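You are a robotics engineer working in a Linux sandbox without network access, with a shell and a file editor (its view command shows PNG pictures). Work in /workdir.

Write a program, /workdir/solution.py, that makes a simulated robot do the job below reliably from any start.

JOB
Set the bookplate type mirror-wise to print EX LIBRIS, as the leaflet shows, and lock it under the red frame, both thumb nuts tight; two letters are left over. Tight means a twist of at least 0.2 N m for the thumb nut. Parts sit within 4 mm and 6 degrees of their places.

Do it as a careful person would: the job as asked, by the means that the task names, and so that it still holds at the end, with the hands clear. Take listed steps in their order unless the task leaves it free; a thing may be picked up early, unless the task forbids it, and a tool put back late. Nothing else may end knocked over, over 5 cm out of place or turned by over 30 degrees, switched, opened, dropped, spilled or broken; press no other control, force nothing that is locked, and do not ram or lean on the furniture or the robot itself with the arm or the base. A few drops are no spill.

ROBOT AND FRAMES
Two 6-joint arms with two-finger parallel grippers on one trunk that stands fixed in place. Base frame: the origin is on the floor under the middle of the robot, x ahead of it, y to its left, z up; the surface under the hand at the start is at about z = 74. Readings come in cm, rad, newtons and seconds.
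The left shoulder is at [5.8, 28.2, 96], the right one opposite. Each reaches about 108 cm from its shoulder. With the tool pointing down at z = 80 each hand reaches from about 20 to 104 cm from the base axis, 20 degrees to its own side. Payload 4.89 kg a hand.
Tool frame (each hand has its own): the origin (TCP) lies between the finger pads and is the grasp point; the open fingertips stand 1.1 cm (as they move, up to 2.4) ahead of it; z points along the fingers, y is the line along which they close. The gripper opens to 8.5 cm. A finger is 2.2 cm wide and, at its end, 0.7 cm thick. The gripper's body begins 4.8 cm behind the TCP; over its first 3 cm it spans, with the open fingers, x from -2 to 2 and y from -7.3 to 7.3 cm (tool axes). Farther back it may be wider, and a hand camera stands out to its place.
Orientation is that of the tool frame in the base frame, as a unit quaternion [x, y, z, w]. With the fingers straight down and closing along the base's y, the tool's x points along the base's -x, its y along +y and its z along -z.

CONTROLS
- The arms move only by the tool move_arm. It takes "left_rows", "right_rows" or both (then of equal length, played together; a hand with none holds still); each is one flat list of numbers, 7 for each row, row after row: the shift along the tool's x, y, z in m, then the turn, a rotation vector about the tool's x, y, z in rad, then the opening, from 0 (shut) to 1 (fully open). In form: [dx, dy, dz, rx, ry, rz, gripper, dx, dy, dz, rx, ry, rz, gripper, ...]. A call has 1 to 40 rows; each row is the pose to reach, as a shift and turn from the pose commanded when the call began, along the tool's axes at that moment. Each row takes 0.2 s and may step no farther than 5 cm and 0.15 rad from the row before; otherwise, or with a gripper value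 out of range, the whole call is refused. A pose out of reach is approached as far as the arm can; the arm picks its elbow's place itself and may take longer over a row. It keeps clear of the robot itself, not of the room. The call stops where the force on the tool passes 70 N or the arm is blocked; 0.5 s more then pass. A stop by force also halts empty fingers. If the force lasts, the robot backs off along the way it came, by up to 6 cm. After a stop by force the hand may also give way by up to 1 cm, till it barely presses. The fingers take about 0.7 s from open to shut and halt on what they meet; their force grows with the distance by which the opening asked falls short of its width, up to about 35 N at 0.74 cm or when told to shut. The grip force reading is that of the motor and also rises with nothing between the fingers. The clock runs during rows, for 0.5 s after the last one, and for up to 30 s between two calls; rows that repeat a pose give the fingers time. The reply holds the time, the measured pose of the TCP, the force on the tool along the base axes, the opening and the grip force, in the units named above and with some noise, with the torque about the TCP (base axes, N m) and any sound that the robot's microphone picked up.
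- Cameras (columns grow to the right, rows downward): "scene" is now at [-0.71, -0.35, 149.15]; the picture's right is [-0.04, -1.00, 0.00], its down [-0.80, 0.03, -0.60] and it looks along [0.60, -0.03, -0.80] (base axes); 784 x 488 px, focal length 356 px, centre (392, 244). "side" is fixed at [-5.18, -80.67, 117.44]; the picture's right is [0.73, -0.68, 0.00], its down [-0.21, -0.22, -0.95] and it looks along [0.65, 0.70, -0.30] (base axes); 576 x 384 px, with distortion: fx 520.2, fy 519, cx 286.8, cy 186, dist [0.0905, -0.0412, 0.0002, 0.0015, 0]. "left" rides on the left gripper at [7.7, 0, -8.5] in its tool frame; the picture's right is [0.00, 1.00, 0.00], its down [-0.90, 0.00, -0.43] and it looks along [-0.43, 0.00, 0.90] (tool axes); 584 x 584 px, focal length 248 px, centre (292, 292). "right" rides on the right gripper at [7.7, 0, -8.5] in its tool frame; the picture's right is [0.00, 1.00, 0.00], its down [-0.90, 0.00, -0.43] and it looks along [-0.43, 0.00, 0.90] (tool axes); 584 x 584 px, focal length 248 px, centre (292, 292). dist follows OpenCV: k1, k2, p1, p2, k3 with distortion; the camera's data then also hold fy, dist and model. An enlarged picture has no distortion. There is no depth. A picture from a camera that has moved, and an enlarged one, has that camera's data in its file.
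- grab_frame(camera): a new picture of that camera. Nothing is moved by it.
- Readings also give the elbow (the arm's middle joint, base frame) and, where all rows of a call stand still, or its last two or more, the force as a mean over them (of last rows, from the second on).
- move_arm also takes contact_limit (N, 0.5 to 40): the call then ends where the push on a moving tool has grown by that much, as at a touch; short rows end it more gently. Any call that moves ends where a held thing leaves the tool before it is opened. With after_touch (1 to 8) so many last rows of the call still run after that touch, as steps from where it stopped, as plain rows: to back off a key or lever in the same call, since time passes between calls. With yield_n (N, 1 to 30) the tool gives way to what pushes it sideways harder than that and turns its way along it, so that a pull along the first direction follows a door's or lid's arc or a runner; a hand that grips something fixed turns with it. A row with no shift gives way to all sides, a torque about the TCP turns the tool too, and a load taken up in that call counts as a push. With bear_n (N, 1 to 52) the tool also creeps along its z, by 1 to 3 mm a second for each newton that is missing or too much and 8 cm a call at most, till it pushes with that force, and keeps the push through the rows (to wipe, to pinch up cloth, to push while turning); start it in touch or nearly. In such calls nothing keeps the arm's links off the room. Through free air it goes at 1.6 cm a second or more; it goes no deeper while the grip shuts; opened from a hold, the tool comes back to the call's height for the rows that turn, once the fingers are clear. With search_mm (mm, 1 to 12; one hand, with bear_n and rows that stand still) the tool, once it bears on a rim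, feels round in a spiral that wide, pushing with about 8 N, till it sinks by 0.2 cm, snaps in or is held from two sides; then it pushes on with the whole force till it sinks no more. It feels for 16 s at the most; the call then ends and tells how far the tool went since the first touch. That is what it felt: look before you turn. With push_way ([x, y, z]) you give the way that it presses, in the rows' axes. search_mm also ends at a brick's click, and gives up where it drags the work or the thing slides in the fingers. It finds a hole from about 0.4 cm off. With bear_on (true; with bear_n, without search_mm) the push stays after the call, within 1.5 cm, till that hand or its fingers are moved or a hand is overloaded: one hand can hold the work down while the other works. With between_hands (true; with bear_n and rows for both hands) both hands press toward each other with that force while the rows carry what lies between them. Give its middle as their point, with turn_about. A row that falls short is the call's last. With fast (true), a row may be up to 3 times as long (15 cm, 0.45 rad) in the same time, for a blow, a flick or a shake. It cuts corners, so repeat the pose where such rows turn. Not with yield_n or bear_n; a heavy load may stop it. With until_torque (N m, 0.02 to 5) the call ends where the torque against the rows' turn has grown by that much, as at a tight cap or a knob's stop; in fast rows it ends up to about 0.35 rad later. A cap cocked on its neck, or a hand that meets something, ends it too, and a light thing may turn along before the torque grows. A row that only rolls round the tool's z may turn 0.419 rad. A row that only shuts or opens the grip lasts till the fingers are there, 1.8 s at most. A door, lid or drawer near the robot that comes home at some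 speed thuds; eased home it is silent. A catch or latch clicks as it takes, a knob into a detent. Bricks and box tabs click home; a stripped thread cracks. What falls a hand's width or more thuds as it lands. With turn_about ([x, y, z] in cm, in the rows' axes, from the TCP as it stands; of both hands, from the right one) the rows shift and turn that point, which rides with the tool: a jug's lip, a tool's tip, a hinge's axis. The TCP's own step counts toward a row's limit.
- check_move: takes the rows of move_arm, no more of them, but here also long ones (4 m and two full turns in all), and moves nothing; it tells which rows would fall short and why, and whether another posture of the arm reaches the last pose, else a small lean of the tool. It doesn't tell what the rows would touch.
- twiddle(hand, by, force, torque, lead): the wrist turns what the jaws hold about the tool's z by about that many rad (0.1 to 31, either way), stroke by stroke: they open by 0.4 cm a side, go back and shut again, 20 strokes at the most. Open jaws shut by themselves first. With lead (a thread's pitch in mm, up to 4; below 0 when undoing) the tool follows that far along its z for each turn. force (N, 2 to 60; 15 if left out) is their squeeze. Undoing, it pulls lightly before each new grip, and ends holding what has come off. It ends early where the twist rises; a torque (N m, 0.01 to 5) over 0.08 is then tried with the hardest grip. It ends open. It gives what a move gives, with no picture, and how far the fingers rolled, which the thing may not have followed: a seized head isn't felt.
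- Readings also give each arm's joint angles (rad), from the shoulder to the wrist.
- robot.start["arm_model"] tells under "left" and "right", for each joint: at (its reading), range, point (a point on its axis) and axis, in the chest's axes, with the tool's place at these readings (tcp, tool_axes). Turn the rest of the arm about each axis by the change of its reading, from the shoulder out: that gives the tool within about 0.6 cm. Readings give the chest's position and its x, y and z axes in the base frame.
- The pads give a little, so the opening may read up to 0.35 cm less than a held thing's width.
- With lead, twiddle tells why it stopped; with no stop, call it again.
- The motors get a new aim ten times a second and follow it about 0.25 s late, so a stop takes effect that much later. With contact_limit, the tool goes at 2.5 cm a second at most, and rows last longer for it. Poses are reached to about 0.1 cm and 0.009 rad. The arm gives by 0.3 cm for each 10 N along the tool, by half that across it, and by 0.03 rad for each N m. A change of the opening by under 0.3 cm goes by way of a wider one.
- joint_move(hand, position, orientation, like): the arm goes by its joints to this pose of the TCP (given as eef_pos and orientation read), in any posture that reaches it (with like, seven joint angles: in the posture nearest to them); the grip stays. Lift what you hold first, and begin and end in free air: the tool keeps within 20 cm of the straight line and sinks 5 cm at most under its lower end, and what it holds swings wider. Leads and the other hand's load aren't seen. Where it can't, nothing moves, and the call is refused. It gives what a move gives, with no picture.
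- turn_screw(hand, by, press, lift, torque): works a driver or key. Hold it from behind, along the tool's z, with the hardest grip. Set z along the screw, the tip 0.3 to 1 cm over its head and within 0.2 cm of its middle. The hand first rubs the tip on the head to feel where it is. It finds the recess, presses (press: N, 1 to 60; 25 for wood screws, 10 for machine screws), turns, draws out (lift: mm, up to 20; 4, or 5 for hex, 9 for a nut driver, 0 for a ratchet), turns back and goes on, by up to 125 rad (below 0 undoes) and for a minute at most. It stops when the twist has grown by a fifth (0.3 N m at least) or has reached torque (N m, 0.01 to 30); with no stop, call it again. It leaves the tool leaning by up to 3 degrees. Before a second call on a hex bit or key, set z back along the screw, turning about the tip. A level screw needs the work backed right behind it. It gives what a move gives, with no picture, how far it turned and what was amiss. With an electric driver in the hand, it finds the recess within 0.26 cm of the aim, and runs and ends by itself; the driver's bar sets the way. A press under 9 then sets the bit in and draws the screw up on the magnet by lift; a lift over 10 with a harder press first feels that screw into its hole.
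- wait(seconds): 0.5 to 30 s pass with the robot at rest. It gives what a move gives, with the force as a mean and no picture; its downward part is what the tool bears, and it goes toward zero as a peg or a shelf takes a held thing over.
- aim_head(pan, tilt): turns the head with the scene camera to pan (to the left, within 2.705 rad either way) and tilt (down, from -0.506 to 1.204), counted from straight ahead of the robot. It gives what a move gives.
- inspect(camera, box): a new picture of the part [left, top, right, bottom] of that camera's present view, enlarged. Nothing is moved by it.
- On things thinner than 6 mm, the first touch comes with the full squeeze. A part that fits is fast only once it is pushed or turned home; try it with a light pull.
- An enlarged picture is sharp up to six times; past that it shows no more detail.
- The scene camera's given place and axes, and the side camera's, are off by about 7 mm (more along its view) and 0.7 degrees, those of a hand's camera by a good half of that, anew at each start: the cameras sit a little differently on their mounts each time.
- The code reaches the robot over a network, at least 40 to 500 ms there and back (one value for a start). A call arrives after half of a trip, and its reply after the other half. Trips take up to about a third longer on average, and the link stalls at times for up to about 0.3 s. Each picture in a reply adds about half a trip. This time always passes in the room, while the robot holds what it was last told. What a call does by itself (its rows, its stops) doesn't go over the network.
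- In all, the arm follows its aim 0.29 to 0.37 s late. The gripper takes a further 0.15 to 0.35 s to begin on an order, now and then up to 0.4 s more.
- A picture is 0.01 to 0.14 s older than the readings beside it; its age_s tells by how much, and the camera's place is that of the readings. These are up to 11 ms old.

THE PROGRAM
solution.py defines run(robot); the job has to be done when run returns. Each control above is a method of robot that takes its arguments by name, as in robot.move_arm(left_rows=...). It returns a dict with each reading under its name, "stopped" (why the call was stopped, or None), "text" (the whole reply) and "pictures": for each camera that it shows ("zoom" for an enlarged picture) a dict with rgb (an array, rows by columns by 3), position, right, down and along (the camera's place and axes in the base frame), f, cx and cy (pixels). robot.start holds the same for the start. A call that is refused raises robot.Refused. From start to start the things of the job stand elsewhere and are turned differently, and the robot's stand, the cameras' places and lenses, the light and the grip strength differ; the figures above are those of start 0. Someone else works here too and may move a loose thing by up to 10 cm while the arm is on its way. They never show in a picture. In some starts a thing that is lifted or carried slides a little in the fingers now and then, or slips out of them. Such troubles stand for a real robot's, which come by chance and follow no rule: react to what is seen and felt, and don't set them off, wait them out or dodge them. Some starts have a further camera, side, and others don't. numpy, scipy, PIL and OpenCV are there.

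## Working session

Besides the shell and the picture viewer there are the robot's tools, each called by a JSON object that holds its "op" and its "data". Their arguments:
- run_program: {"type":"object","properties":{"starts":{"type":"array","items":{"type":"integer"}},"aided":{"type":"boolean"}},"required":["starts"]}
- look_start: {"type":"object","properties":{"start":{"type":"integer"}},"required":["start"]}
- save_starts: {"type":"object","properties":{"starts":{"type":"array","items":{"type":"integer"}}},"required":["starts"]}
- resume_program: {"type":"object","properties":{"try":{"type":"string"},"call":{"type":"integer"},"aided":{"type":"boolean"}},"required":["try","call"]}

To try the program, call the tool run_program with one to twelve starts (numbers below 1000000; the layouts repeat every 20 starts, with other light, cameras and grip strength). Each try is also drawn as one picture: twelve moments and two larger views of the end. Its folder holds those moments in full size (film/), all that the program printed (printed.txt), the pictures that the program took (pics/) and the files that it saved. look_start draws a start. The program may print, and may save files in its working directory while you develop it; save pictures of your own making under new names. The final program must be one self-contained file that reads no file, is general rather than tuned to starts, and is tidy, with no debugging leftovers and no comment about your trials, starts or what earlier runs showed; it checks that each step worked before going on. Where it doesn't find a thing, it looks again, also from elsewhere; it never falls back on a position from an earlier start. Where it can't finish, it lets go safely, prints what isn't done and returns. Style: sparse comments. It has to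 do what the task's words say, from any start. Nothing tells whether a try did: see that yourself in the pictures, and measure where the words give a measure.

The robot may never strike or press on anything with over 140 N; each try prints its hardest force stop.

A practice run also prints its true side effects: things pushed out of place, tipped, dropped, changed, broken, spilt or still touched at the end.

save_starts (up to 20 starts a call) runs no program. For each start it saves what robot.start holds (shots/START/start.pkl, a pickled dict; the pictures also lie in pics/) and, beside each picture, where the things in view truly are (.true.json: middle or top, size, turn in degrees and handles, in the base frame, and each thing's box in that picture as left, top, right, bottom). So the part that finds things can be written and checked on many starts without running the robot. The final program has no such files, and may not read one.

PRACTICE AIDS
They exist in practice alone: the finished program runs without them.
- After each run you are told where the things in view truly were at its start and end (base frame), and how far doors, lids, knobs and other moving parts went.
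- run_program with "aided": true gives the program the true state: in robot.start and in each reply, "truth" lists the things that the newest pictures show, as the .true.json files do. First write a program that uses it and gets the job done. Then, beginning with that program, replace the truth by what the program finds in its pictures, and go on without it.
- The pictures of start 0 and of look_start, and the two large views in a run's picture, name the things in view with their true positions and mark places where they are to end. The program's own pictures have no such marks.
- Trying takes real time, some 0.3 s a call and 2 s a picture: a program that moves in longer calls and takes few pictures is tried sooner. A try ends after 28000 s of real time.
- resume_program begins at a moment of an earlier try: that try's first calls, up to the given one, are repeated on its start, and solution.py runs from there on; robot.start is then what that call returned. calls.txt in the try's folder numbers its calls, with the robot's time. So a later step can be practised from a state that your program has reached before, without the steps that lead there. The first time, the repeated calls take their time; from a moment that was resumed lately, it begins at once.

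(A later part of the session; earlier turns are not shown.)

```bash
cd /workdir/dev; cat src/5_job.py
```

```text
# ---------------------------------------------------------------- the job

CRUISE = TABLE + 6.6
NUT_TORQUE = 0.3


def require(thing, name):
    if thing is None:
        raise Trouble(f"{name} was not found")
    return thing


class Workshop:
    """What is known of the things on the table, and how the hands find and move them."""

    def __init__(self, robot):
        self.robot, self.arms, self.scene = robot, [Arm(robot, "left"), Arm(robot, "right")], Camera()
        self.bed = self.frame = self.leaflet = self.board = self.rest = None
        self.front, self.back = WORK_AREA[:2]
        self.loose, self.set_count, self.nut_heights = [], 0, {}

    @property
    def frame_laid(self):
        return self.bed is not None and self.bed.kind == "forme"

    def on_bed(self, kind, x, z):
        return Thing(kind, self.bed.T @ pose((x, 0, z)))

    def slot(self, k):
        """Mirror-wise: the line runs from the right-hand end of the channel to the left."""
        x = CHANNEL_END - sum(WIDTH[letter] for letter in LINE[:k]) - WIDTH[LINE[k]] / 2
        return self.on_bed(LINE[k], x, CHANNEL_FLOOR)

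    def parts(self, but=None):
        nuts = [self.on_bed("nut", x, z) for x, z in self.nut_heights.items()]
        parts = [*self.loose, *map(self.slot, range(self.set_count)), self.frame, *nuts]
        return [part for part in parts if part and part is not but]

    def room(self, but=None):
        return Room(list(filter(None, [self.bed, self.leaflet, self.board, self.rest])) + self.parts(but), self.back)

    def level_at(self, point):
        """The height of what a thing there would stand on."""
        x, y, _ = np.abs(carry(inv(self.bed.T), point))
        if self.frame_laid and x < 11.4 and y < 2.5:
            return TABLE + FRAME_TOP
        if x < CHANNEL_END and y < 1.0:
            return TABLE + CHANNEL_FLOOR
        slabs = [(thing.T @ thing.shape.boxes[0][0], thing.shape.boxes[0][1])
                 for thing in (self.board, self.rest, self.bed, self.frame) if thing]
        return max([TABLE] + [T[2, 3] + half[2] for T, half in slabs if (np.abs(carry(inv(T), point)) < half)[:2].all()])

    # ---- moving about

    def travel(self, arm, goal, opening=None):
        """Up, across and down, with a detour towards the robot if something is in the way."""
        room, opening = self.room(arm.load), arm.width if arm.load else opening or arm.width

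        def raised(T, height):
            balls = arm.balls(T, opening, loaded=True)
            return shifted(T, UP * max(height - (balls[:, 2] - balls[:, 3]).min(), 0))

        for detour, height in itertools.product((0, 8, 16, 26), CRUISE + np.array([0, 2.5, 7])):
            first, last = raised(arm.T, height), raised(goal, height)
            corners = [first, shifted(first, (-detour, 0, 0)), shifted(last, (-detour, 0, 0)), last]
            way = [raised(T, height) for A, B in zip(corners, corners[1:]) for T in arm.steps(A, B)]
            if all(room.admits(arm, T, opening, loaded=True, slack=0.3) for T in way[1:]):
                if not arm.load and abs(opening - arm.width) > 0.2:
                    arm.play(arm.steps(arm.T, first))
                    arm.opening = opening
                way = [first, first, *way, last, goal]
                poses = [T for A, B in zip([arm.T] + way, way) for T in arm.steps(A, B)]
                if arm.play(poses + [goal]) or np.greater(apart(arm.T, goal), (0.6, 0.05)).any():
                    raise Trouble(f"the {arm.name} arm did not get to its place")
                return
        raise Trouble(f"there is no free way for the {arm.name} arm")

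    def park(self, arm):
        if apart(arm.T, arm.home)[0] > 2:
            self.travel(arm, arm.home)

    def take_turn(self, arm):
        for other in self.arms:
            if other is not arm:
                self.park(other)
        return arm

    def arm_for(self, point):
        """The arm that best reaches both the point and the bed; the left one for the type, where it can."""
        def stretch(arm, place):
            return np.hypot(*arm.wrist(np.r_[place[:2], CRUISE + 4], -UP)[2])

        arms = self.arms[::-1] if self.set_count == len(LINE) else self.arms
        return self.take_turn(arms[0] if stretch(arms[0], point) < 79 else min(arms, key=lambda a: stretch(a, point)))

    def viewpoint(self, arm, point, roll, height=11):
        """A free pose, rolled about so, from which the hand's camera looks steeply down on the point."""
        room, above = self.room(arm.load), np.r_[point[:2], TABLE + height]
        options = itertools.product(np.arange(-2.5, 2.6, 0.25), (3, 7, 11, 15, 20))
        for turn, offset in sorted(options, key=lambda option: abs(option[0] - roll) + 0.1 * option[1]):
            T = arm.posed(above, -UP, turn) @ pose((offset - EYE[0], 0, 0))
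            if room.admits(arm, T, 6):
                return T
        raise Trouble("there is no free place to look from")

    # ---- looking

    def calibrate(self, arm):
        """Finds how the hand's camera sits on its mount, and the bed's exact place, from several views of the bed."""
        room, views = self.room(), []
        for yaw, tilt, distance, aside in ((0, 0.3, 24, 11), (0, 0.3, 24, -11), (1.3, 0.1, 24, 0), (0, -0.3, 26, 0),
                                           (-1.3, 0.1, 24, 0), (0, 0, 19, 0)):
            sight = pose(-EYE - distance * EYE_AXES[2])
            options = [shifted(spin(yaw * ease) @ pose(turn=(0, tilt - lean, 0)) @ DOWN @ sight,
                               self.bed.centre + (-back, aside, 0))
                       for back in (0, 5, 10) for lean in (0, 0.25) for ease in (1, 0.6)]
            for T in itertools.islice((T for T in options if room.admits(arm, T, 6)), 1):
                self.travel(arm, T, 5)
                views.append(arm.look())
        bed, arm.camera.fix = Thing("bed", self.bed.T), np.eye(4)
        fit([bed], [flat(bed)], views, (3, 2))
        shares = fit([bed], [flat(bed)], views, (1.8, 1.4, 1, 0.6, 0.3, 0.15, 0.1), arm.camera)
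        if (shares > 0.6).sum() < 4:
            raise Trouble(f"the {arm.name} camera could not be calibrated on the bed")
        self.bed, arm.camera.calibrated = bed, True

    def scene_views(self):
        """The scene camera's plain view, and a map of the table from enlarged pictures."""
        for arm in self.arms:
            self.park(arm)
        whole = self.robot.grab_frame(camera="scene")["pictures"]["scene"]
        to_pixels, tiles = lens(whole) @ inv(mount_of(whole))[:3], []
        for xs, ys in itertools.product(((23, 61), (57, 100)), ((-62, -15), (-19, 26), (22, 70))):
            u = np.array(list(itertools.product(xs, ys, (TABLE, TABLE + 4), [1]))) @ to_pixels.T
            u = np.clip(u[:, :2] / u[:, 2:], 0, whole["rgb"].shape[1::-1]).astype(int)
            tiles.append(self.robot.inspect(camera="scene", box=u.min(0).tolist() + u.max(0).tolist())["pictures"]["zoom"])
        table = table_map(self.scene, tiles, 14)
        return view_of(self.scene, whole), table

    def survey(self):
        """Finds everything with the scene camera; the first time, all cameras are calibrated on the bed."""
        whole, view = self.scene_views()
        self.leaflet = require(find_leaflet(whole), "the leaflet")
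        view = view.without([self.leaflet])
        if not self.scene.calibrated:
            rough = self.bed = require(find_flat("bed", view), "the type bed")
            for arm in self.arms:
                self.calibrate(self.take_turn(arm))
            self.scene.fix = inv(view.mount) @ self.bed.T @ inv(rough.T) @ view.T @ inv(view.turn)
            fit([self.bed], [FIXED], [view], (0.6, 0.4, 0.3, 0.2, 0.1, 0.1), self.scene)
            self.scene.calibrated, self.leaflet = True, find_leaflet(whole) or self.leaflet
        self.front, self.back = find_front_edge(view), self.leaflet.T[0, 3] + 14.5
        self.frame = None if self.frame_laid else find_flat("frame", view, TABLE + BATTEN_TOP)
        self.follow_bed(view)
        bare = view.without(self.parts())
        self.board = follow(self.board, "board", bare)
        self.rest = follow(self.rest, "rest", bare.without([self.board] if self.board else []))
        if self.rest and self.frame and carry(inv(self.rest.T), self.frame.centre)[1] < 0:
            self.rest.T = self.rest.T @ spin(PI)
        self.loose = [thing for thing in self.loose if thing.bottom < self.level_at(thing.centre) + 1.3 and refitted(
            thing, view.cut(thing.centre, 4.5, 14).without(self.parts(thing), thing)).quality > 0.65]
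        self.discover(view)

    def follow_bed(self, view):
        """Finds the bed again; which end is which shows by the letters that are set."""
        line = [Thing("face " + slot.kind, inv(self.bed.T) @ slot.T) for slot in map(self.slot, range(self.set_count))]
        bed = require(follow(self.bed, self.bed.kind, view.without(self.parts())), "the type bed")
        if bed is not self.bed:
            self.bed = Thing(bed.kind, max((bed.T, bed.T @ spin(PI)), key=lambda T: sum(
                agreement(Thing(face.kind, T @ face.T), view)[0] for face in line)))

    def discover(self, view):
        """Adds the blocks and nuts that the view shows and that are not yet known."""
        for colour, middle in ((WOOD, 1.4), (BRASS, 0.8)):
            for pixel in blobs(view.without(self.parts() + [self.leaflet]), colour):
                level = self.level_at(view.ground(pixel, TABLE + middle + 0.8))
                place = view.ground(pixel, level + middle)
                if self.front < place[0] < self.back - 1.5:
                    thing = recognise(colour, place, level, [view.cut(place, 5, 24).without(self.parts())])
                    if thing.quality > 0.45 and all(norm(thing.centre - part.centre) > 1.2 for part in self.loose):
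                        self.loose.append(thing)

    def search(self, name):
        """Looks over the table with the hands for a thing that the scene camera does not show."""
        known, had_frame = len(self.loose), self.frame
        for y, x in itertools.product((40, 15, -10, -35), (self.back - 20, self.front + 18)):
            arm = self.take_turn(self.arms[y < 0])
            self.travel(arm, self.viewpoint(arm, np.array([x, y]), 1.5 * arm.side, height=20), FULL_OPENING)
            view = arm.look()
            if not (self.frame or self.frame_laid):
                self.frame = find_flat("frame", view.without([self.leaflet]), TABLE + 1)
            self.discover(view)
            if len(self.loose) > known or self.frame is not had_frame:
                return
        raise Trouble(f"{name} was not found")

    def examine(self, arm, thing, views):
        """Takes one more view of a thing and corrects what is known of it and of what lies near; returns the quality."""
        view = arm.look(thing.centre, thing.shape.radius + 5)
        views.append(view.without(self.parts(thing), thing))
        if thing.kind == "frame":
            slide([thing], views[-1].cut(thing.centre, 18, 6), 5 if len(views) == 1 else 0)
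            fit([thing], [FREE * (1, 1, 1, 0.2, 0.2, 1)], views, (2, 1.5, 1, 0.6, 0.3, 0.15))
        else:
            found = recognise(thing.shape.colours[0], thing.centre, self.level_at(thing.centre), views, thing)
            thing.kind, thing.T, thing.scores = found.kind, found.T, found.scores
            view = view.cut(thing.centre, 8, 20)
            for other in filter(None, [*self.loose, self.board, self.rest]):
                if other is not thing and norm(other.centre - thing.centre) < other.shape.radius + 5:
                    fit([other], [0.1 * flat(other)], [view.without(self.parts(other), other)], (0.6, 0.4, 0.2))
        return min(judged(thing, [view.cut(thing.centre, thing.shape.radius + 1.5, 24)]).quality for view in views)

    def visit(self, thing, goals):
        """Goes to look closely at a thing; returns the arm and its views."""
        arm, views = self.arm_for(thing.centre), []
        plan = self.straight_plan(arm, thing, goals)
        roll, height = arm.roll(plan[0].tool) if plan else 0, 16 if thing.kind == "frame" else 11
        for turn in (roll, roll - np.copysign(1.5, roll)):
            self.travel(arm, self.viewpoint(arm, thing.centre, turn, height))
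            quality = self.examine(arm, thing, views)
            if not 0.3 < quality < 0.78:
                break
        if quality < 0.6:
            self.forget(thing)
        return arm, views

    def forget(self, thing):
        self.loose = [other for other in self.loose if other is not thing]
        raise Trouble("a part is not where it was")

    # ---- handling

    def clear_spots(self, arm, thing):
        """Places on the bare table, near the thing and the bed, where there is room to put it down."""
        room = self.room(thing)
        spots = np.array([(x, y, TABLE + 0.5) for x in np.arange(max(self.front + 10, 38), self.back - 20, 2.5)
                          for y in np.arange(-35, 36, 2.5)])
        space = room.distances(spots) - thing.shape.radius
        cost = (norm(spots - thing.centre, axis=1) + norm(spots - self.bed.centre, axis=1)
                + 8 * np.maximum(10 - space, 0) + 2 * np.maximum(-arm.side * spots[:, 1], 0) + 1000 * (space < 3))
        return [spots[k] for k in np.argsort(cost)[:40:5] if space[k] > 3]

    def straight_plan(self, arm, thing, goals):
        return setting_grip(arm, thing, goals, self.room(thing), Room([self.leaflet], self.back))

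    def pick(self, arm, thing, goals, views):
        """Takes hold of a thing. If it cannot go straight to a goal it is put down handier, and None is returned."""
        for second_look in (True, False):
            grip, goal = self.straight_plan(arm, thing, goals) or (
                turning_grip(arm, thing, self.clear_spots(arm, thing), self.room(thing)), None)
            above = backed(require(grip, "a way to grip a part").tool, APPROACH)
            if np.greater(apart(arm.T, above), (0.4, 0.15)).any() or abs(arm.width - grip.opening) > 0.3:
                self.travel(arm, above, grip.opening)
            kind = thing.kind
            if second_look and self.examine(arm, thing, views) < 0.6:
                self.forget(thing)
            goals = goals if thing.kind == kind else []
        if arm.feel(grip.tool, 6) > 0.3:
            raise Trouble("the fingers met something on their way down")
        arm.align(grip.tool)
        arm.set_fingers(0)
        if not -0.5 < arm.width - grip.width < 0.35:
            arm.release()
            raise Trouble("a grip missed")
        arm.load, arm.hold, arm.held_width = thing, inv(grip.tool) @ grip.thing, arm.width
        if goal is None:
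            self.put_aside(arm)
        return goal

    def regard_load(self, arm):
        """Measures how the held thing sits in the fingers, between which it may slide and turn."""
        load = arm.load
        view = arm.look(load.centre, load.shape.radius + 1).cut(load.centre, 1.5 * load.shape.radius, 36)
        view = view.without(self.parts(load), load)
        closing = np.abs(arm.hold[1, :3]) > 0.7
        freedom = np.r_[np.where(closing, 0.05, 0.5), np.where(closing, 0.3, 0.006)]
        fit([load], [freedom], [view], (0.9, 0.6, 0.4, 0.25, 0.15, 0.1))
        if judged(load, [view]).quality < 0.6:
            raise Trouble("the part in the fingers cannot be made out")
        arm.hold = inv(arm.T) @ load.T

    def put_aside(self, arm):
        """Puts the held thing down on the bare table, upright if the hand can turn it so."""
        thing, room = arm.load, self.room(arm.load)
        spots = self.clear_spots(arm, thing)
        for measure in (True, False):
            options = (landing(arm, thing.kind, arm.hold, arm.width, face, spots, room, gap=0.3)
                       for _, face in stances(thing.kind))
            goal = require(next((T for T in options if T is not None), None), "room to put a part down")
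            if apart(arm.T, goal)[0] > 3.5 or apart(arm.T, goal)[1] > 0.3:
                self.travel(arm, shifted(goal, 2.5 * UP))
            if measure:
                with contextlib.suppress(Trouble):
                    self.regard_load(arm)
        if arm.press(shifted(goal, 0.3 * UP), 4, 0.4, 0.3):
            arm.press(shifted(goal, -0.45 * UP), 3, 0.1, 0.35)
        arm.release()
        arm.move(backed(arm.T, APPROACH))


class Job(Workshop):
    """The steps of the leaflet."""

    def __init__(self, robot):
        super().__init__(robot)
        self.tight, self.surveyed = set(), False

    def check_bed(self, arm):
        """Follows the bed with the hand's camera; returns the view."""
        view = arm.look()
        bed, bare = Thing(self.bed.kind, self.bed.T), view.without(self.parts())
        fit([bed], [0.2 * flat(bed)], [bare], (0.8, 0.4, 0.2, 0.12))
        if judged(bed, [bare]).quality < 0.5:
            raise Trouble("the bed is not where it was")
        self.bed = bed
        return view

    def check_line(self, view):
        """Checks the letters that the view shows well; from a faulty one on they count as loose again."""
        slots = [self.slot(k) for k in range(self.set_count)]
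        for k, slot in enumerate(slots):
            face = Thing("face " + slot.kind, slot.T)
            if view.shows(carry(face.T, face.shape.corners)).all() and unit(view.T[:3, 3] - face.centre)[2] > 0.7:
                part = view.cut(face.centre, 2.2, 24)
                fit([face], [0.3 * flat(face)], [part], (0.45, 0.3, 0.15))
                if judged(face, [part]).quality < 0.45 or np.greater(apart(face.T, slot.T), (0.33, 0.15)).any():
                    for block in slots[k:]:
                        block.scores = {letter: -2.0 * (letter != block.kind) for letter in WIDTH}
                    self.loose, self.set_count = self.loose + slots[k:], k
                    raise Trouble(f"letter {k + 1} of the line is not in its place")

    def bring(self, arm, place, aside=0.0):
        """Carries the load over its place, given in the bed's frame; returns the tool pose that puts it there."""
        above = shifted(self.bed.T @ place, UP * (CRUISE - TABLE - place[2, 3]))
        aside *= -np.sign(self.bed.T[0, 1])
        self.travel(arm, shifted(above, aside * self.bed.T[:3, 1]) @ inv(arm.hold))
        self.regard_load(arm)
        self.check_bed(arm)
        seat = self.bed.T @ place @ inv(arm.hold)
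        if not self.room(arm.load).admits(arm, seat, arm.width, slack=0.1):
            raise Trouble("a part has slid too far in the fingers")
        return seat

    def block_for(self, letter):
        """The block that has this letter when each block is given a different one of those that are left."""
        blocks, letters = [thing for thing in self.loose if thing.kind != "nut"], LINE[self.set_count:] + SPARE
        table = np.reshape([block.scores[x] + block.quality for block in blocks for x in letters], (-1, len(letters)))
        chosen = [blocks[i] for i, j in zip(*linear_sum_assignment(table, maximize=True)) if letters[j] == letter]
        return min(chosen, key=lambda block: (block.kind != letter, block.tilt > 0.5, block.centre[1]), default=None)

    def strays(self):
        """Loose things that lie on the bed, from the free end of the channel on."""
        places = [(carry(inv(self.bed.T), thing.centre), thing) for thing in self.loose]
        return [thing for (x, y, _), thing in sorted(places, key=lambda p: p[0][0]) if abs(x) < 12 and abs(y) < 3.8]

    def clear_bed(self):
        thing = self.strays()[0]
        arm, views = self.visit(thing, [])
        if thing in self.strays():
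            self.pick(arm, thing, [], views)

    def set_block(self):
        slot = self.slot(self.set_count)
        block = self.block_for(slot.kind)
        if block:
            arm, views = self.visit(block, [slot.T])
            if self.block_for(slot.kind) is not block:
                return
        if not block or block.tilt < 0.6 and block.scores[slot.kind] < -0.5:
            return self.search(f"the block {slot.kind}")
        if self.pick(arm, block, [slot.T] if block.kind == slot.kind else [], views) is None:
            return
        if not any(self.insert(arm, inv(self.bed.T) @ self.slot(self.set_count).T) for _ in range(4)):
            raise Trouble(f"the block {slot.kind} does not go into the channel")
        self.loose.remove(arm.release())
        self.set_count += 1
        self.travel(arm, shifted(arm.T, 6 * UP))
        self.check_line(self.check_bed(arm))

    def insert(self, arm, place):
        """Lowers the held block into the channel and slides it home; the last one is slid home first."""
        seat = self.bring(arm, place)
        along, depth = self.bed.T[:3, 0], BED_TOP - CHANNEL_FLOOR + 0.25
        mouth = shifted(seat, depth * UP - 0.45 * along)
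        arm.move(shifted(mouth, 3 * UP))
        if arm.feel(mouth, 6) > 0.3:
            return False
        arm.align(mouth)

        def slide_home():
            return arm.press(shifted(arm.T, along * (0.3 + along @ (seat - arm.T)[:3, 3])), 5, 0.05, 0.38)

        def sink():
            return arm.press(shifted(arm.T, UP * (seat - arm.T)[2, 3]), 12, 0.12, 0.25)

        return slide_home() and sink() if self.set_count == len(LINE) - 1 else sink() and slide_home()

    def lower_onto_stud(self, arm, place, tolerance, aside=0.0):
        seat = self.bring(arm, place, aside)
        mouth = shifted(seat, UP * (STUD_TOP + 0.3 - place[2, 3]))
        arm.move(shifted(mouth, UP))
        if not arm.press(mouth, 6, 0.4, 0.3):
            return False
        arm.align(mouth)
        if not arm.press(shifted(seat, -0.2 * UP), 5, 0.15, 0.2 + tolerance):
            arm.play([arm.T] * 2, bear_n=6, search_mm=3)
            arm.feel(shifted(arm.T, UP * ((seat - arm.T)[2, 3] - 0.2)), 8, step=0.15)
        return (arm.T - seat)[2, 3] < tolerance

    def lay_frame(self):
        if not self.frame:
            return self.search("the frame")
        goals = [self.on_bed("frame", 0, BOSS_TOP).T]
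        arm, views = self.visit(self.frame, goals)
        if not self.frame_sits(self.frame):
            if self.pick(arm, self.frame, goals, views) is None:
                return
            if not any(self.lower_onto_stud(arm, pose((0, 0, BOSS_TOP)), 0.4, aside=5) for _ in range(3)):
                raise Trouble("the frame does not go onto the studs")
            arm.release()
            self.travel(arm, shifted(arm.T, 8 * UP))
            if self.examine(arm, self.frame, []) < 0.6 or not self.frame_sits(self.frame):
                raise Trouble("the frame does not sit on its bosses")
        self.bed, self.frame = Thing("forme", self.bed.T), None
        self.check_bed(arm)

    def frame_sits(self, frame):
        holes = carry(inv(self.bed.T) @ frame.T, [(STUD, 0, 0.3), (-STUD, 0, 0.3)])
        return (np.abs(np.abs(holes) - (STUD, 0, BOSS_TOP + 0.3)) < (0.6, 0.4, 0.55)).all()

    def start_nut(self):
        x = next(x for x in (STUD, -STUD) if x not in self.nut_heights)
        nuts = [thing for thing in self.loose if thing.kind == "nut"]
        if not nuts:
            return self.search("a thumb nut")
        nut = min(nuts, key=lambda nut: norm(nut.centre - self.bed.centre))
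        goals = [self.on_bed("nut", x, THREAD_START).T @ spin(a) for a in np.arange(0, 2 * PI, PI / 6)]
        arm, views = self.visit(nut, goals)
        goal = self.pick(arm, nut, goals, views)
        if goal is None:
            return
        place = pose((x, 0, THREAD_START), (0, 0, heading(inv(self.bed.T) @ goal)))
        if not any(self.lower_onto_stud(arm, place, 0.25) for _ in range(3)):
            raise Trouble("a thumb nut does not go onto its stud")
        self.loose.remove(arm.release())
        self.nut_heights[x] = THREAD_START

    def tighten_nut(self):
        x = next(x for x in self.nut_heights if x not in self.tight)
        nut = self.on_bed("nut", x, self.nut_heights[x])
        arm = self.arm_for(nut.centre)
        position = nut.T[:3, 3] + UP * (0.72 + fingertip(2.7))
        if norm(arm.T[:3, 3] - position) > 1:
            self.travel(arm, arm.posed(position + APPROACH * UP, -UP, 0), 3.8)
            if arm.feel(arm.posed(position, -UP, 0), 6) > 0.3:
                raise Trouble("the fingers met something at a thumb nut")
        arm.align(arm.posed(position, -UP, arm.roll(arm.T)))
        for _ in range(6):
            reply = self.robot.twiddle(hand=arm.name, by=31, torque=NUT_TORQUE, lead=1)
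            arm.read(reply)
            arm.opening = arm.width
            if reply["stopped"]:
                break
        self.nut_heights[x] = FRAME_TOP
        self.travel(arm, shifted(arm.T, 5 * UP))
        view = self.check_bed(arm)
        nut = self.on_bed("nut", x, FRAME_TOP)
        part = view.cut(nut.centre, 3.5, 24)
        fit([nut], [np.r_[0.03, 0.03, 1, FIXED[3:]]], [part], (0.8, 0.5, 0.3, 0.15))
        self.nut_heights[x] = nut.bottom - TABLE
        if judged(nut, [part]).quality < 0.45:
            del self.nut_heights[x]
            raise Trouble("a thumb nut is not on its stud")
        if "torque" not in (reply["stopped"] or "") or self.nut_heights[x] > FRAME_TOP + 0.25:
            raise Trouble("a thumb nut is not down and tight")
        self.tight.add(x)

    def step(self):
        holding = [arm for arm in self.arms if arm.load]
        if holding:
            self.put_aside(holding[0])
        elif not self.surveyed:
            self.survey()
            self.surveyed = True
        elif self.strays() and not self.frame_laid:
            self.clear_bed()
        elif self.set_count < len(LINE):
            self.set_block()
        elif not self.frame_laid:
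            self.lay_frame()
        elif len(self.tight) < len(self.nut_heights):
            self.tighten_nut()
        else:
            self.start_nut()

    def left_to_do(self):
        items = ((self.set_count < len(LINE), f"letters {LINE[self.set_count:]} are not set"),
                 (not self.frame_laid, "the frame is not on"),
                 (len(self.tight) < 2, f"{2 - len(self.tight)} thumb nut(s) not tight"))
        return [text for open_item, text in items if open_item]

    def withdraw(self):
        for arm in self.arms:
            with contextlib.suppress(Trouble, self.robot.Refused):
                if arm.load:
                    self.put_aside(arm)
            with contextlib.suppress(Trouble, self.robot.Refused):
                if arm.load:
                    arm.feel(shifted(arm.T, UP * (TABLE - arm.load.bottom)), 4)
                    arm.release()
            with contextlib.suppress(Trouble, self.robot.Refused):
                self.park(arm)


def run(robot):
    job, troubles = Job(robot), 0
    for _ in range(70):
        if not job.left_to_do() or troubles > 12:
            break
        try:
            job.step()
        except (Trouble, robot.Refused) as trouble:
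            print(f"Looking again: {trouble}")
            job.surveyed, troubles = False, troubles + 1
    job.withdraw()
    print("Not done: " + "; ".join(job.left_to_do()) if job.left_to_do() else "The forme is set and locked.")
```

```bash
cd /workdir/dev; cat src/9_dev.py; cat fake.py; cat rec.py; ls ../runs
```

```text
# ---- dev only
import pickle as _pickle, time as _time, traceback as _tb
np.set_printoptions(suppress=True, precision=2, linewidth=200)
_LOG = open("dev.txt", "w"); _REC = []; _ST = {"t": 0, "depth": 0, "job": None, "truth": None, "pic": 0}
def note(*a):
    _LOG.write("%4.0f %s%s\n" % (_ST["t"], " " * _ST["depth"], " ".join(str(x) for x in a))); _LOG.flush()
def _d(x):
    if isinstance(x, Thing): return "%s@%s tilt%.0f yaw%.1f q%.2f" % (x.kind, x.centre, np.degrees(x.tilt), np.degrees(heading(x.T)), x.quality)
    if isinstance(x, Arm): return x.name[0]
    if isinstance(x, np.ndarray) and x.shape == (4, 4): return "T%s" % x[:3, 3]
    if isinstance(x, (float, np.floating)): return "%.2f" % x
    if isinstance(x, (bool, np.bool_, int, str)): return str(x)
    return ""
class _Proxy:
    def __init__(s, r): s._r = r; s.start = r.start; s.Refused = r.Refused; s.n = 0
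    def __getattr__(s, name):
        def call(**k):
            s.n += 1
            try: r = getattr(s._r, name)(**k)
            except s.Refused as e: note("REFUSED", name, e); raise
            _ST["t"] = r.get("t", _ST["t"]); _ST["last"] = r; _ST["n"] = s.n
            if r.get("truth"): _ST["truth"] = r["truth"]
            rec = {x: r[x] for x in r if x not in ("pictures",)}
            rec["pictures"] = {c: {**p, "rgb": cv2.imencode(".png", p["rgb"])[1]} for c, p in (r.get("pictures") or {}).items()}
            _REC.append((name, k, rec))
            if name == "twiddle" or "search_mm" in k: note(name, r["stopped"], r.get("fingers rolled"), [r[h + "_eef_pos"] for h in ("right",)], r["right_joint angles"][-1], r["text"][-250:].replace("\n", "|") if "search_mm" in k else "")
            elif r.get("stopped") and "contact_limit" not in k: note("STOP", name, r["stopped"])
            return r
        return call
def _trace(cls, name, after=None, before=False):
    f = getattr(cls, name)
    def g(self, *a, **k):
        if before: note(">", name, "#%d" % _ST.get("n", 0), *[_d(x) for x in a])
        _ST["depth"] += 1
        try: r = f(self, *a, **k)
        except Trouble as e:
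            if name == "step": note("TROUBLE", e)
            raise
        finally: _ST["depth"] -= 1
        if after: after(self, r, *a)
        return r
    setattr(cls, name, g)
def _err(t):
    T = [x for x in _ST["truth"] or [] if any(w in x["name"] for w in (("bed",) if t.kind in ("bed", "forme") else ("locking",) if t.kind == "frame" else ("block", "nut")))]
    if not T: return ""
    x = min(T, key=lambda x: norm(np.array(x["centre"]) - t.centre))
    return "| true %s err%s tilt%s yaw%s" % (x["name"].replace("letter ", "")[:6], t.centre - x["centre"], x["tilt"], x["yaw"])
_trace(Job, "step")
for _n in ("survey", "search", "set_block", "lay_frame", "start_nut", "tighten_nut", "clear_bed", "put_aside", "pick"): _trace(Job, _n, before=True)
_trace(Job, "survey", lambda s, r: note("found", " ".join("%s(%d,%d,%d|%.2f)" % (t.kind, *t.centre[:2], np.degrees(t.tilt), t.quality) for t in [s.bed, s.frame, s.board, s.rest, *s.loose] if t), "front", s.front, "back %.1f" % s.back))
_trace(Job, "calibrate", lambda s, r, arm: note("cal", arm.name, arm.camera.fix[:3, 3], turn_of(arm.camera.fix) * 57.3, _d(s.bed), _err(s.bed)))
_trace(Job, "examine", lambda s, r, arm, t, v: note("exam%d" % len(v), "#%d" % _ST["n"], "%.2f" % r, _d(t), _err(t)))
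def _hold(s, r, arm):
    D = inv(_ST["hold"]) @ arm.hold; note("hold", "#%d" % _ST["n"], D[:3, 3], turn_of(D) * 57.3, "w", arm.width, "q%.2f" % arm.load.quality, _err(arm.load))
_trace(Job, "regard_load", _hold)
_f = Job.regard_load
def _rl(s, arm): _ST["hold"] = arm.hold; return _f(s, arm)
Job.regard_load = _rl
_judged = judged
def judged(thing, views):
    r = _judged(thing, views); job = _ST["job"]
    if _ST.get("chk") is not None and thing.kind.startswith("face"):
        D = min((inv(job.slot(k).T) @ thing.T for k in range(job.set_count)), key=lambda D: norm(D[:3, 3]))
        _ST["chk"].append("%s%+.2f%+.2f%+.0f|%.2f" % (thing.kind[-1], D[0, 3], D[1, 3], heading(D) * 57.3, r.quality))
    elif _ST.get("chk") is not None:
        D = inv(job.bed.T) @ thing.T; _ST["chk"].append("%s%s%s|%.2f" % (thing.kind, D[:3, 3], turn_of(D) * 57.3, r.quality))
    return r
def _checked(name):
    f = getattr(Job, name)
    def g(s, *a):
        _ST["chk"] = []
        try: return f(s, *a)
        finally: note(name, "#%d" % _ST["n"], *_ST["chk"]); _ST["chk"] = None
    setattr(Job, name, g)
_checked("check_bed"); _checked("check_line")
_trace(Job, "tighten_nut", lambda s, r: note("nuts", s.nut_heights))
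_trace(Arm, "feel", lambda s, r, goal, force, *a: note("feel%d" % force, "short %.2f" % r, (s.T - goal)[:3, 3], "F", _ST["last"][s.name + "_force"], "stop" if _ST["last"]["stopped"] else ""))
_trace(Arm, "align", lambda s, r, goal: note("align", (s.T - goal)[:3, 3], "%.2f" % (57.3 * apart(s.T, goal)[1])))
_init = Job.__init__
def _i(s, r): _init(s, r); _ST["job"] = s
Job.__init__ = _i
_run = run
def run(robot):
    t0 = _time.time()
    try: _run(_Proxy(robot))
    except Exception: note(_tb.format_exc()); print(_tb.format_exc()[-600:])
    finally:
        _pickle.dump(({k: v for k, v in robot.start.items()}, _REC), open("rec.pkl", "wb")); print("t", _ST["t"], "real", round(_time.time() - t0))
import sys,os,json,glob,pickle,time
os.makedirs('/tmp/fake/%s'%sys.argv[1],exist_ok=True); os.chdir('/tmp/fake/%s'%sys.argv[1])
exec(open('/workdir/dev/final.py').read()+open('/workdir/dev/src/9_dev.py').read())
LET={'letter %s block'%c.lower():c for c in 'EXLIBRSFP'}; LET['star block']='*'; LET['thumb nut']='nut'
COL=np.array([(160,160,160),(150,122,88),(35,35,37),(200,160,50),(150,40,36),(95,68,50),(60,62,70),(200,200,200),(170,170,170)],np.uint8)
class Fake:
    class Refused(Exception): pass
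    def __init__(s,seed):
        lay=seed%20; rng=s.rng=np.random.default_rng(seed); S=pickle.load(open(f'/workdir/shots/{lay}/start.pkl','rb')); T={}
        for f in sorted(glob.glob(f'/workdir/shots/{lay}/pics/*.true.json')):
            j=json.load(open(f))
            for t in (j if isinstance(j,list) else j['things']): T[(t['name'],tuple(np.round(t['centre'],0)))]=t
        s.scene=S['pictures']['scene']; c=Camera(); table_map(c,[s.scene],3); lf=find_leaflet(view_of(c,s.scene)); s.th=[lf]; s.small=[]
        for t in T.values():
            p=np.array(t['centre']); R=spin(np.radians(t['yaw']))
            if t['name'] in LET:
                if t['tilt']>60 or rng.random()<float(os.environ.get('LIE',0)) and p[2]<75.6 and LET[t['name']] not in 'FP':
                    R=spin(rng.uniform(0,7))@([ON_SIDE,inv(ON_SIDE),ON_END,inv(ON_END),DOWN][rng.integers(5)])
                    s.small.append(resting(LET[t['name']],R,p,TABLE))
                else: s.small.append(resting(LET[t['name']],R,p,round((t['foot_top_z'][0]-74)/.8)*.8+74))
            elif t['name']=='type bed': s.bed=Thing('bed',shifted(R,[*p[:2],74]))
            elif t['name']=='type board': s.th.append(Thing('board',shifted(R,[*p[:2],74])))
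            elif t['name']=='locking frame':
                if R[0,1]<0: R=R@spin(PI)
                s.frame=Thing('frame',shifted(R,[*p[:2],76])); s.th.append(Thing('rest',s.frame.T@pose((0,-3,-2))))
        s.th.append(s.bed); s.small.append(s.frame)
        have=''.join(t.kind for t in s.small if len(t.kind)==1)
        for l in WIDTH:
            if have.count(l)<(2 if l=='I' else 1): s.small.append(resting(l,spin(1),np.array([44,30+rng.uniform(0,9)]),TABLE))
        if sum(t.kind=='nut' for t in s.small)<2: s.small.append(resting('nut',spin(1),np.array([44,-25]),TABLE))
        s.T={h:pose(S[h+'_eef_pos'],(0,PI,0)) for h in('left','right')}; s.w={h:8.5 for h in s.T}; s.held={h:None for h in s.T}; s.t=0; s.start=s.reply()
    def reply(s,**k):
        r=dict(stopped=None,t=s.t,text='',pictures={}); r['right_joint angles']=[0]
        for h in s.T: r.update({h+'_eef_pos':s.T[h][:3,3].copy(),h+'_orientation':Rotation.from_matrix(s.T[h][:3,:3]).as_quat(),h+'_grip_width':s.w[h],h+'_force':[0,0,0]})
        r.update(k); return r
    def move_arm(s,left_rows=None,right_rows=None,**k):
        h='left' if left_rows else 'right'; rows=np.reshape(left_rows or right_rows,(-1,7)); prev=np.zeros(7); s.t+=.2*len(rows)+.8
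        for r in rows:
            if norm(r[:3]-prev[:3])>.05 or norm(r[3:6]-prev[3:6])>.15: raise s.Refused('step %s'%(r-prev))
            prev=r
        s.T[h]=s.T[h]@pose(r[:3]*100,r[3:6]); g=r[6]*8.5
        if s.held[h]:
            t,H=s.held[h]; t.T=s.T[h]@H
            if g>s.w[h]:
                s.held[h]=None; s.w[h]=g; q=carry(inv(s.bed.T),t.centre)
                if len(t.kind)==1 and abs(q[0])<8 and abs(q[1])<1: t.T=shifted(t.T,-.3*_ST['job'].bed.T[:3,0])
                elif t.kind=='frame': t.T[2,3]=77.3
                elif t.bottom<75: t.T=resting(t.kind,t.T,t.centre,74).T
        elif g==0:
            tip=carry(s.T[h],(0,0,1.8)); t=min(s.small,key=lambda t:norm(t.centre-tip))
            s.w[h]=0
            if norm(t.centre-tip)<2.5: s.held[h]=(t,inv(s.T[h])@t.T); s.w[h]=np.ptp(carry(s.held[h][1],t.shape.corners)[:,1])
        else: s.w[h]=g
        return s.reply()
    def twiddle(s,hand,**k):
        t=min(s.small,key=lambda t:norm(t.centre-carry(s.T[hand],(0,0,2)))); t.T[2,3]=77.9; s.t+=160
        room=Room([s.th[0]],200); a=Arm(s,hand)
        if not all(room.distances(b[:,:3]).__gt__(b[:,3]-.8).all() for b in (a.balls(s.T[hand]@spin(x),3.9) for x in np.arange(0,6.3,.3))): print('TWIDDLE NEAR LEAFLET')
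        return s.reply(stopped='torque')
    def grab_frame(s,camera): return s.shot(camera,None)
    def inspect(s,camera,box): return s.shot(camera,box)
    def shot(s,cam,b):
        if cam=='scene': p=dict(s.scene); W,H=784,488
        else:
            A=EYE_AXES@s.T[cam][:3,:3].T; p=dict(position=carry(s.T[cam],EYE),right=A[0],down=A[1],along=A[2],f=248,cx=292,cy=292); W=H=584
        if b is not None:
            z=min(W/(b[2]-b[0]),H/(b[3]-b[1])); p.update(f=p['f']*z,cx=(p['cx']-b[0])*z,cy=(p['cy']-b[1])*z); W,H=int((b[2]-b[0])*z),int((b[3]-b[1])*z)
        v=View(Camera(),mount_of(p),lens(p),np.ones((4,4,3),np.float32),None); lab=np.zeros((H*2,W*2),np.uint8)
        for t in s.th+sorted(s.small,key=lambda t:-norm(t.centre-v.T[:3,3]) if t.kind!='frame' or t.bottom>77.6 else -1e3):
            if carry(inv(v.T)@t.T,t.shape.corners)[:,2].min()>.6 or t.kind=='bed': draw(t,v,lab,zoom=2)
        p['rgb']=cv2.resize(COL[lab],(W,H),interpolation=cv2.INTER_AREA)
        return s.reply(pictures={cam if b is None else 'zoom':p})
print('seed',sys.argv[1]); run(Fake(int(sys.argv[1])))
import pickle, sys, importlib.util, numpy as np, cv2
from scipy.spatial.transform import Rotation
spec=importlib.util.spec_from_file_location("S","/workdir/dev/final.py"); S=importlib.util.module_from_spec(spec); spec.loader.exec_module(S)
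np.set_printoptions(suppress=True,precision=2,linewidth=200)
inv,norm=np.linalg.inv,np.linalg.norm
def load(run):
    start,R=pickle.load(open(f'/workdir/runs/{run}/rec.pkl','rb'))
    out=[];last=start
    for i,(n,k,r) in enumerate(R):
        if 'left_eef_pos' in r: last=r
        for c,p in r['pictures'].items():
            cam=k['camera']
            e=dict(n=i+1,call=n,cam=cam,pic=p,truth=r.get('truth'),t=last.get('t'))
            if cam in('left','right'):
                e['T']=S.pose(last[cam+'_eef_pos'],Rotation.from_quat(last[cam+'_orientation']).as_rotvec()); e['w']=last[cam+'_grip_width']
            out.append(e)
    return start,R,out
def pic(e): return {**e['pic'],'rgb':cv2.imdecode(e['pic']['rgb'],1)}
def view(e,camera):
    p=pic(e)
    if camera.white is None: camera.white=S.table_colour(p['rgb'])
    return S.hand_view(camera,p,e['T'],e['w'])
def kind_of(x):
    n=x['name']
    if 'letter' in n: return n.split()[1].upper()
    return {'star block':'*','thumb nut':'nut','type bed':'bed','locking frame':'frame','type board':'board','frame rest':'rest'}.get(n)
def thing_of(x):
    k=kind_of(x)
    if k is None or k in('board','rest'): return None
    if x['tilt']>3: return None
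    z={'bed':74}.get(k,x['foot_top_z'][0])
    return S.Thing(k,S.pose((*x['centre'][:2],z),(0,0,np.radians(x['yaw']))))
def overlay(v,things,zoom=1):
    img=cv2.resize(np.clip(v.light*170,0,255).astype(np.uint8),None,fx=zoom,fy=zoom,interpolation=cv2.INTER_CUBIC)
    img[cv2.resize(v.seen,None,fx=zoom,fy=zoom)<0.5]//=2
    for t in things:
        sh=t.shape; sight=S.carry(inv(t.T),v.T[:3,3])-sh.points
        keep=(sight*sh.face_a).sum(1)*(sight*sh.face_b).sum(1)<0
        for u in (v.project(sh.points[keep],t.T)+0.5)*zoom-0.5:
            cv2.circle(img,tuple(np.int32(np.round(u*16))),8,(0,255,255),-1,cv2.LINE_AA,4)
    return img
def save(name,imgs,cols=None):
    h=max(i.shape[0] for i in imgs);w=max(i.shape[1] for i in imgs)
    imgs=[np.pad(i,((0,h-i.shape[0]),(0,w-i.shape[1]),(0,0))) for i in imgs]
    cols=cols or len(imgs)
    while len(imgs)%cols: imgs.append(np.zeros_like(imgs[0]))
    cv2.imwrite('/workdir/my/'+name,np.vstack([np.hstack(imgs[i:i+cols]) for i in range(0,len(imgs),cols)])[...,::-1])
def calibrated(P,arm):
    E=[e for e in P if e['cam']==arm][:6]
    cam=S.Camera(); V=[view(e,cam) for e in E]
    tr={(x['name'],tuple(x['centre'])):x for e in E for x in e['truth']}
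    th=[t for t in map(thing_of,tr.values()) if t]
    bed=[t for t in th if t.kind=='bed'][0]; W=[v.without([t for t in th if t is not bed]) for v in V]
    S.fit([bed],[S.flat(bed)],W,(3,2)); S.fit([bed],[S.flat(bed)],W,(1.8,1.4,1,.6,.3,.15,.1),cam)
    return cam,bed
def at(P,n): return [e for e in P if e['n']==n][0]
002_start0
003_start0
004_start0
005_start0
006_start0
007_start24
007_start25
007_start27
007_start32
007_start37
007_start38
008_start40
008_start42
008_start44
008_start47
009_start40
009_start41
009_start44
009_start45
009_start48
009_start52
009_start58
009_start59
```

```bash
cd /workdir/runs; for r in 009_*; do echo == $r; grep -A3 "feel12 short 0\.[2-9]" $r/dev.txt | grep -E "feel1[246]" | head -24; done; grep -h TROUBLE 009_*/dev.txt | sed 's/^ *[0-9]* *//' | sort | uniq -c
```

```text
== 009_start40
 384   feel12 short 0.22 [0.   0.03 0.22] F [-0.1, 0.4, 6.0] 
 912   feel12 short 0.49 [0.03 0.01 0.49] F [-3.5, 1.3, 0.7] stop
 914   feel14 short 0.45 [0.05 0.04 0.44] F [-5.5, 6.6, 10.9] 
 916   feel16 short -0.10 [ 0.05  0.   -0.11] F [-4.3, 2.0, 9.3] 
== 009_start41
== 009_start44
 328   feel12 short 0.36 [-0.01 -0.05  0.36] F [-4.9, 1.6, 4.7] 
 330   feel14 short 0.35 [-0.02 -0.03  0.35] F [-2.4, -1.2, 9.4] 
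 332   feel16 short 0.30 [-0.03 -0.02  0.3 ] F [-4.9, 1.4, 18.6] 
== 009_start45
== 009_start48
 667   feel12 short 0.46 [-0.03  0.06  0.46] F [-1.9, 1.2, -0.2] stop
 669   feel14 short 0.12 [0.   0.06 0.12] F [-2.3, 3.7, 1.5] 
== 009_start52
 637   feel12 short 0.38 [ 0.   -0.01  0.38] F [-1.0, 1.1, 6.8] 
 639   feel14 short 0.36 [ 0.01 -0.01  0.36] F [-0.9, 2.9, 15.4] 
 640   feel16 short 0.35 [ 0.01 -0.04  0.35] F [-2.5, 0.8, 20.7] 
== 009_start58
== 009_start59
 367   feel12 short 0.45 [ 0.07 -0.01  0.45] F [-2.1, 0.7, 6.1] 
 368   feel14 short -0.06 [-0.08 -0.07 -0.05] F [-1.2, -0.4, 4.5] 
     10 TROUBLE a part is not where it was
      2 TROUBLE a part slipped out of the fingers
      1 TROUBLE a thumb nut is not down and tight
      9 TROUBLE a way to grip a part was not found
     12 TROUBLE letter 1 of the line is not in its place
     12 TROUBLE the left arm did not get to its place
      1 TROUBLE the right arm did not get to its place
```

```bash
cd /workdir/runs; cat 009_start59/dev.txt | cut -c1-220 | sed -n '1,60p;200,300p'
```

```text
   0   > survey #0
  44    cal left [ 0.13  0.23 -0.11] [0.4  0.11 0.08] bed@[65.97  2.75 76.55] tilt0 yaw-146.5 q0.00 | true type b err[ 0.07 -0.05 -0.05] tilt0 yaw33.0
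  83    cal right [-0.2   0.22  0.06] [ 0.3   0.49 -0.15] bed@[65.94  2.73 76.55] tilt0 yaw-146.6 q0.00 | true type b err[ 0.04 -0.07 -0.05] tilt0 yaw33.0
  83  found bed(65,2,0|0.00) frame(78,-30,0|0.94) board(76,31,0|0.73) rest(75,-30,0|0.81) P(80,36,0|0.86) L(89,37,0|0.89) X(56,33,0|0.88) I(90,32,0|0.86) E(67,42,0|0.88) F(73,34,0|0.88) B(61,21,0|0.86) S(82,7,0|0.83) R(5
  83  > set_block #38
 114   exam1 #42 0.90 E@[67.42 42.04 75.44] tilt0 yaw45.4 q0.90 | true e bloc err[0.02 0.04 0.04] tilt0 yaw45.0
 114   > pick #42 l E@[67.42 42.04 75.44] tilt0 yaw45.4 q0.90  
 119    exam2 #45 0.90 E@[67.43 42.03 75.46] tilt0 yaw45.4 q0.92 | true e bloc err[0.03 0.03 0.06] tilt0 yaw45.0
 123    feel6 short -0.06 [ 0.1  -0.14 -0.06] F [0.8, -0.2, 0.2] 
 128    align [-0.02 -0.08 -0.06] 0.18
 138   hold #54 [ 0.02 -0.   -0.03] [-0.01 -0.73  0.01] w 2.59 q0.94 | true e bloc err[ 0.02 -0.04 -0.04] tilt1 yaw-146.0
 138   check_bed #55 bed[-0.   -0.01 -0.  ][ 0.   -0.    0.04]|0.82
 143   feel6 short 0.00 [ 0.07 -0.13  0.01] F [1.2, 0.8, -0.5] 
 147   align [ 0.06 -0.    0.02] 0.30
 150   feel12 short 0.05 [-0.03  0.05  0.05] F [0.0, -0.1, 0.1] 
 154   feel5 short 0.23 [0.21 0.09 0.07] F [0.2, 0.3, 0.4] stop
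 158   check_bed #66 bed[ 0.02 -0.02 -0.  ][ 0. -0.  0.]|0.82
 158   check_line #66 E-0.04+0.03-0|0.67
 158  > set_block #66
 167   exam1 #69 0.93 X@[56.84 33.12 75.44] tilt0 yaw52.2 q0.93 | true x bloc err[0.04 0.02 0.04] tilt0 yaw52.0
 167   > pick #69 l X@[56.84 33.12 75.44] tilt0 yaw52.2 q0.93  
 172    exam2 #72 0.93 X@[56.84 33.13 75.4 ] tilt0 yaw52.1 q0.93 | true x bloc err[ 0.04  0.03 -0.  ] tilt0 yaw52.0
 177    feel6 short -0.09 [-0.06  0.06 -0.09] F [0.4, -0.4, 0.9] 
 181    align [ 0.07 -0.04 -0.  ] 0.36
 187   hold #80 [ 0.01 -0.01 -0.03] [0.11 0.34 0.03] w 2.63 q0.96 | true x bloc err[-0.02  0.05 -0.05] tilt1 yaw34.0
 187   check_bed #81 bed[-0.06  0.01 -0.  ][-0.   -0.    0.03]|0.79
 191   feel6 short -0.03 [ 0.07  0.14 -0.03] F [0.3, -0.5, -0.7] 
 196   align [-0.02 -0.   -0.03] 0.37
 198   feel12 short -0.04 [-0.02 -0.03 -0.04] F [-1.3, 1.4, -1.1] 
 202   feel5 short 0.27 [0.23 0.13 0.14] F [1.0, 1.1, -0.5] stop
 206   check_bed #92 bed[0.02 0.02 0.  ][-0.   -0.   -0.01]|0.88
 206   check_line #92 E+0.01+0.03+0|0.76 X+0.02+0.03+0|0.83
 206  > set_block #92
 213   exam1 #95 0.88 *@[84.98 19.84 75.44] tilt0 yaw101.6 q0.88 | true star b err[-0.02 -0.06  0.04] tilt0 yaw102.0
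 213   > pick #95 l *@[84.98 19.84 75.44] tilt0 yaw101.6 q0.88  
 216    exam2 #97 0.88 *@[84.99 19.83 75.37] tilt0 yaw101.5 q0.93 | true star b err[-0.01 -0.07 -0.03] tilt0 yaw102.0
 227    feel6 short -0.04 [ 0.31 -0.11 -0.02] F [-0.6, 0.5, 0.0] 
 232    align [-0.07 -0.04  0.02] 0.21
 233    > put_aside #105 l
 241     feel4 short -0.25 [-0.18 -0.04 -0.24] F [0.6, 0.5, -0.3] 
 242     feel3 short 0.16 [-0.1  -0.09  0.13] F [0.2, 0.3, -0.8] stop
 245  > set_block #111
 250   exam1 #113 0.86 *@[47.54  9.84 75.44] tilt0 yaw67.7 q0.86 | true star b err[-0.06 -0.06  0.04] tilt0 yaw68.0
 250   > pick #113 l *@[47.54  9.84 75.44] tilt0 yaw67.7 q0.86  
 256    exam2 #116 0.86 *@[47.52  9.84 75.38] tilt0 yaw67.6 q0.95 | true star b err[-0.08 -0.06 -0.02] tilt0 yaw68.0
 260    feel6 short 0.08 [-0.07  0.07  0.08] F [0.1, -0.4, -0.4] 
 264    align [ 0.02 -0.03 -0.02] 0.31
 274   hold #125 [ 0.14 -0.    0.09] [0.09 0.21 0.  ] w 2.59 q0.96 | true star b err[ 0.01 -0.01  0.07] tilt1 yaw-147.0
 274   check_bed #126 bed[ 0.01 -0.    0.  ][ 0.   -0.   -0.05]|0.85
 278   feel6 short 0.08 [0.01 0.13 0.08] F [-0.2, 0.0, -1.0] 
 283   align [ 0.01 -0.08  0.03] 0.46
 285   feel12 short 0.01 [-0.08  0.11  0.01] F [-0.1, 0.1, 0.6] 
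 289   feel5 short 0.28 [0.27 0.1  0.  ] F [1.1, 0.7, -0.5] stop
 293   check_bed #137 bed[-0.05  0.01  0.  ][-0.   -0.    0.06]|0.84
 293   check_line #137 E+0.02+0.01-1|0.80 X+0.03+0.03-0|0.89 *+0.04+0.03+0|0.85
 293  > set_block #137
 298   exam1 #139 0.92 L@[89.31 37.96 75.44] tilt0 yaw155.9 q0.92 | true l bloc err[ 0.01 -0.04  0.04] tilt0 yaw156.0
 298   > pick #139 l L@[89.31 37.96 75.44] tilt0 yaw155.9 q0.92  
 303    exam2 #142 0.90 L@[89.31 37.98 75.49] tilt0 yaw155.8 q0.90 | true l bloc err[ 0.01 -0.02  0.09] tilt0 yaw156.0
 307    feel6 short -0.20 [-0.07 -0.03 -0.2 ] F [-0.1, -0.5, 0.4] 
```

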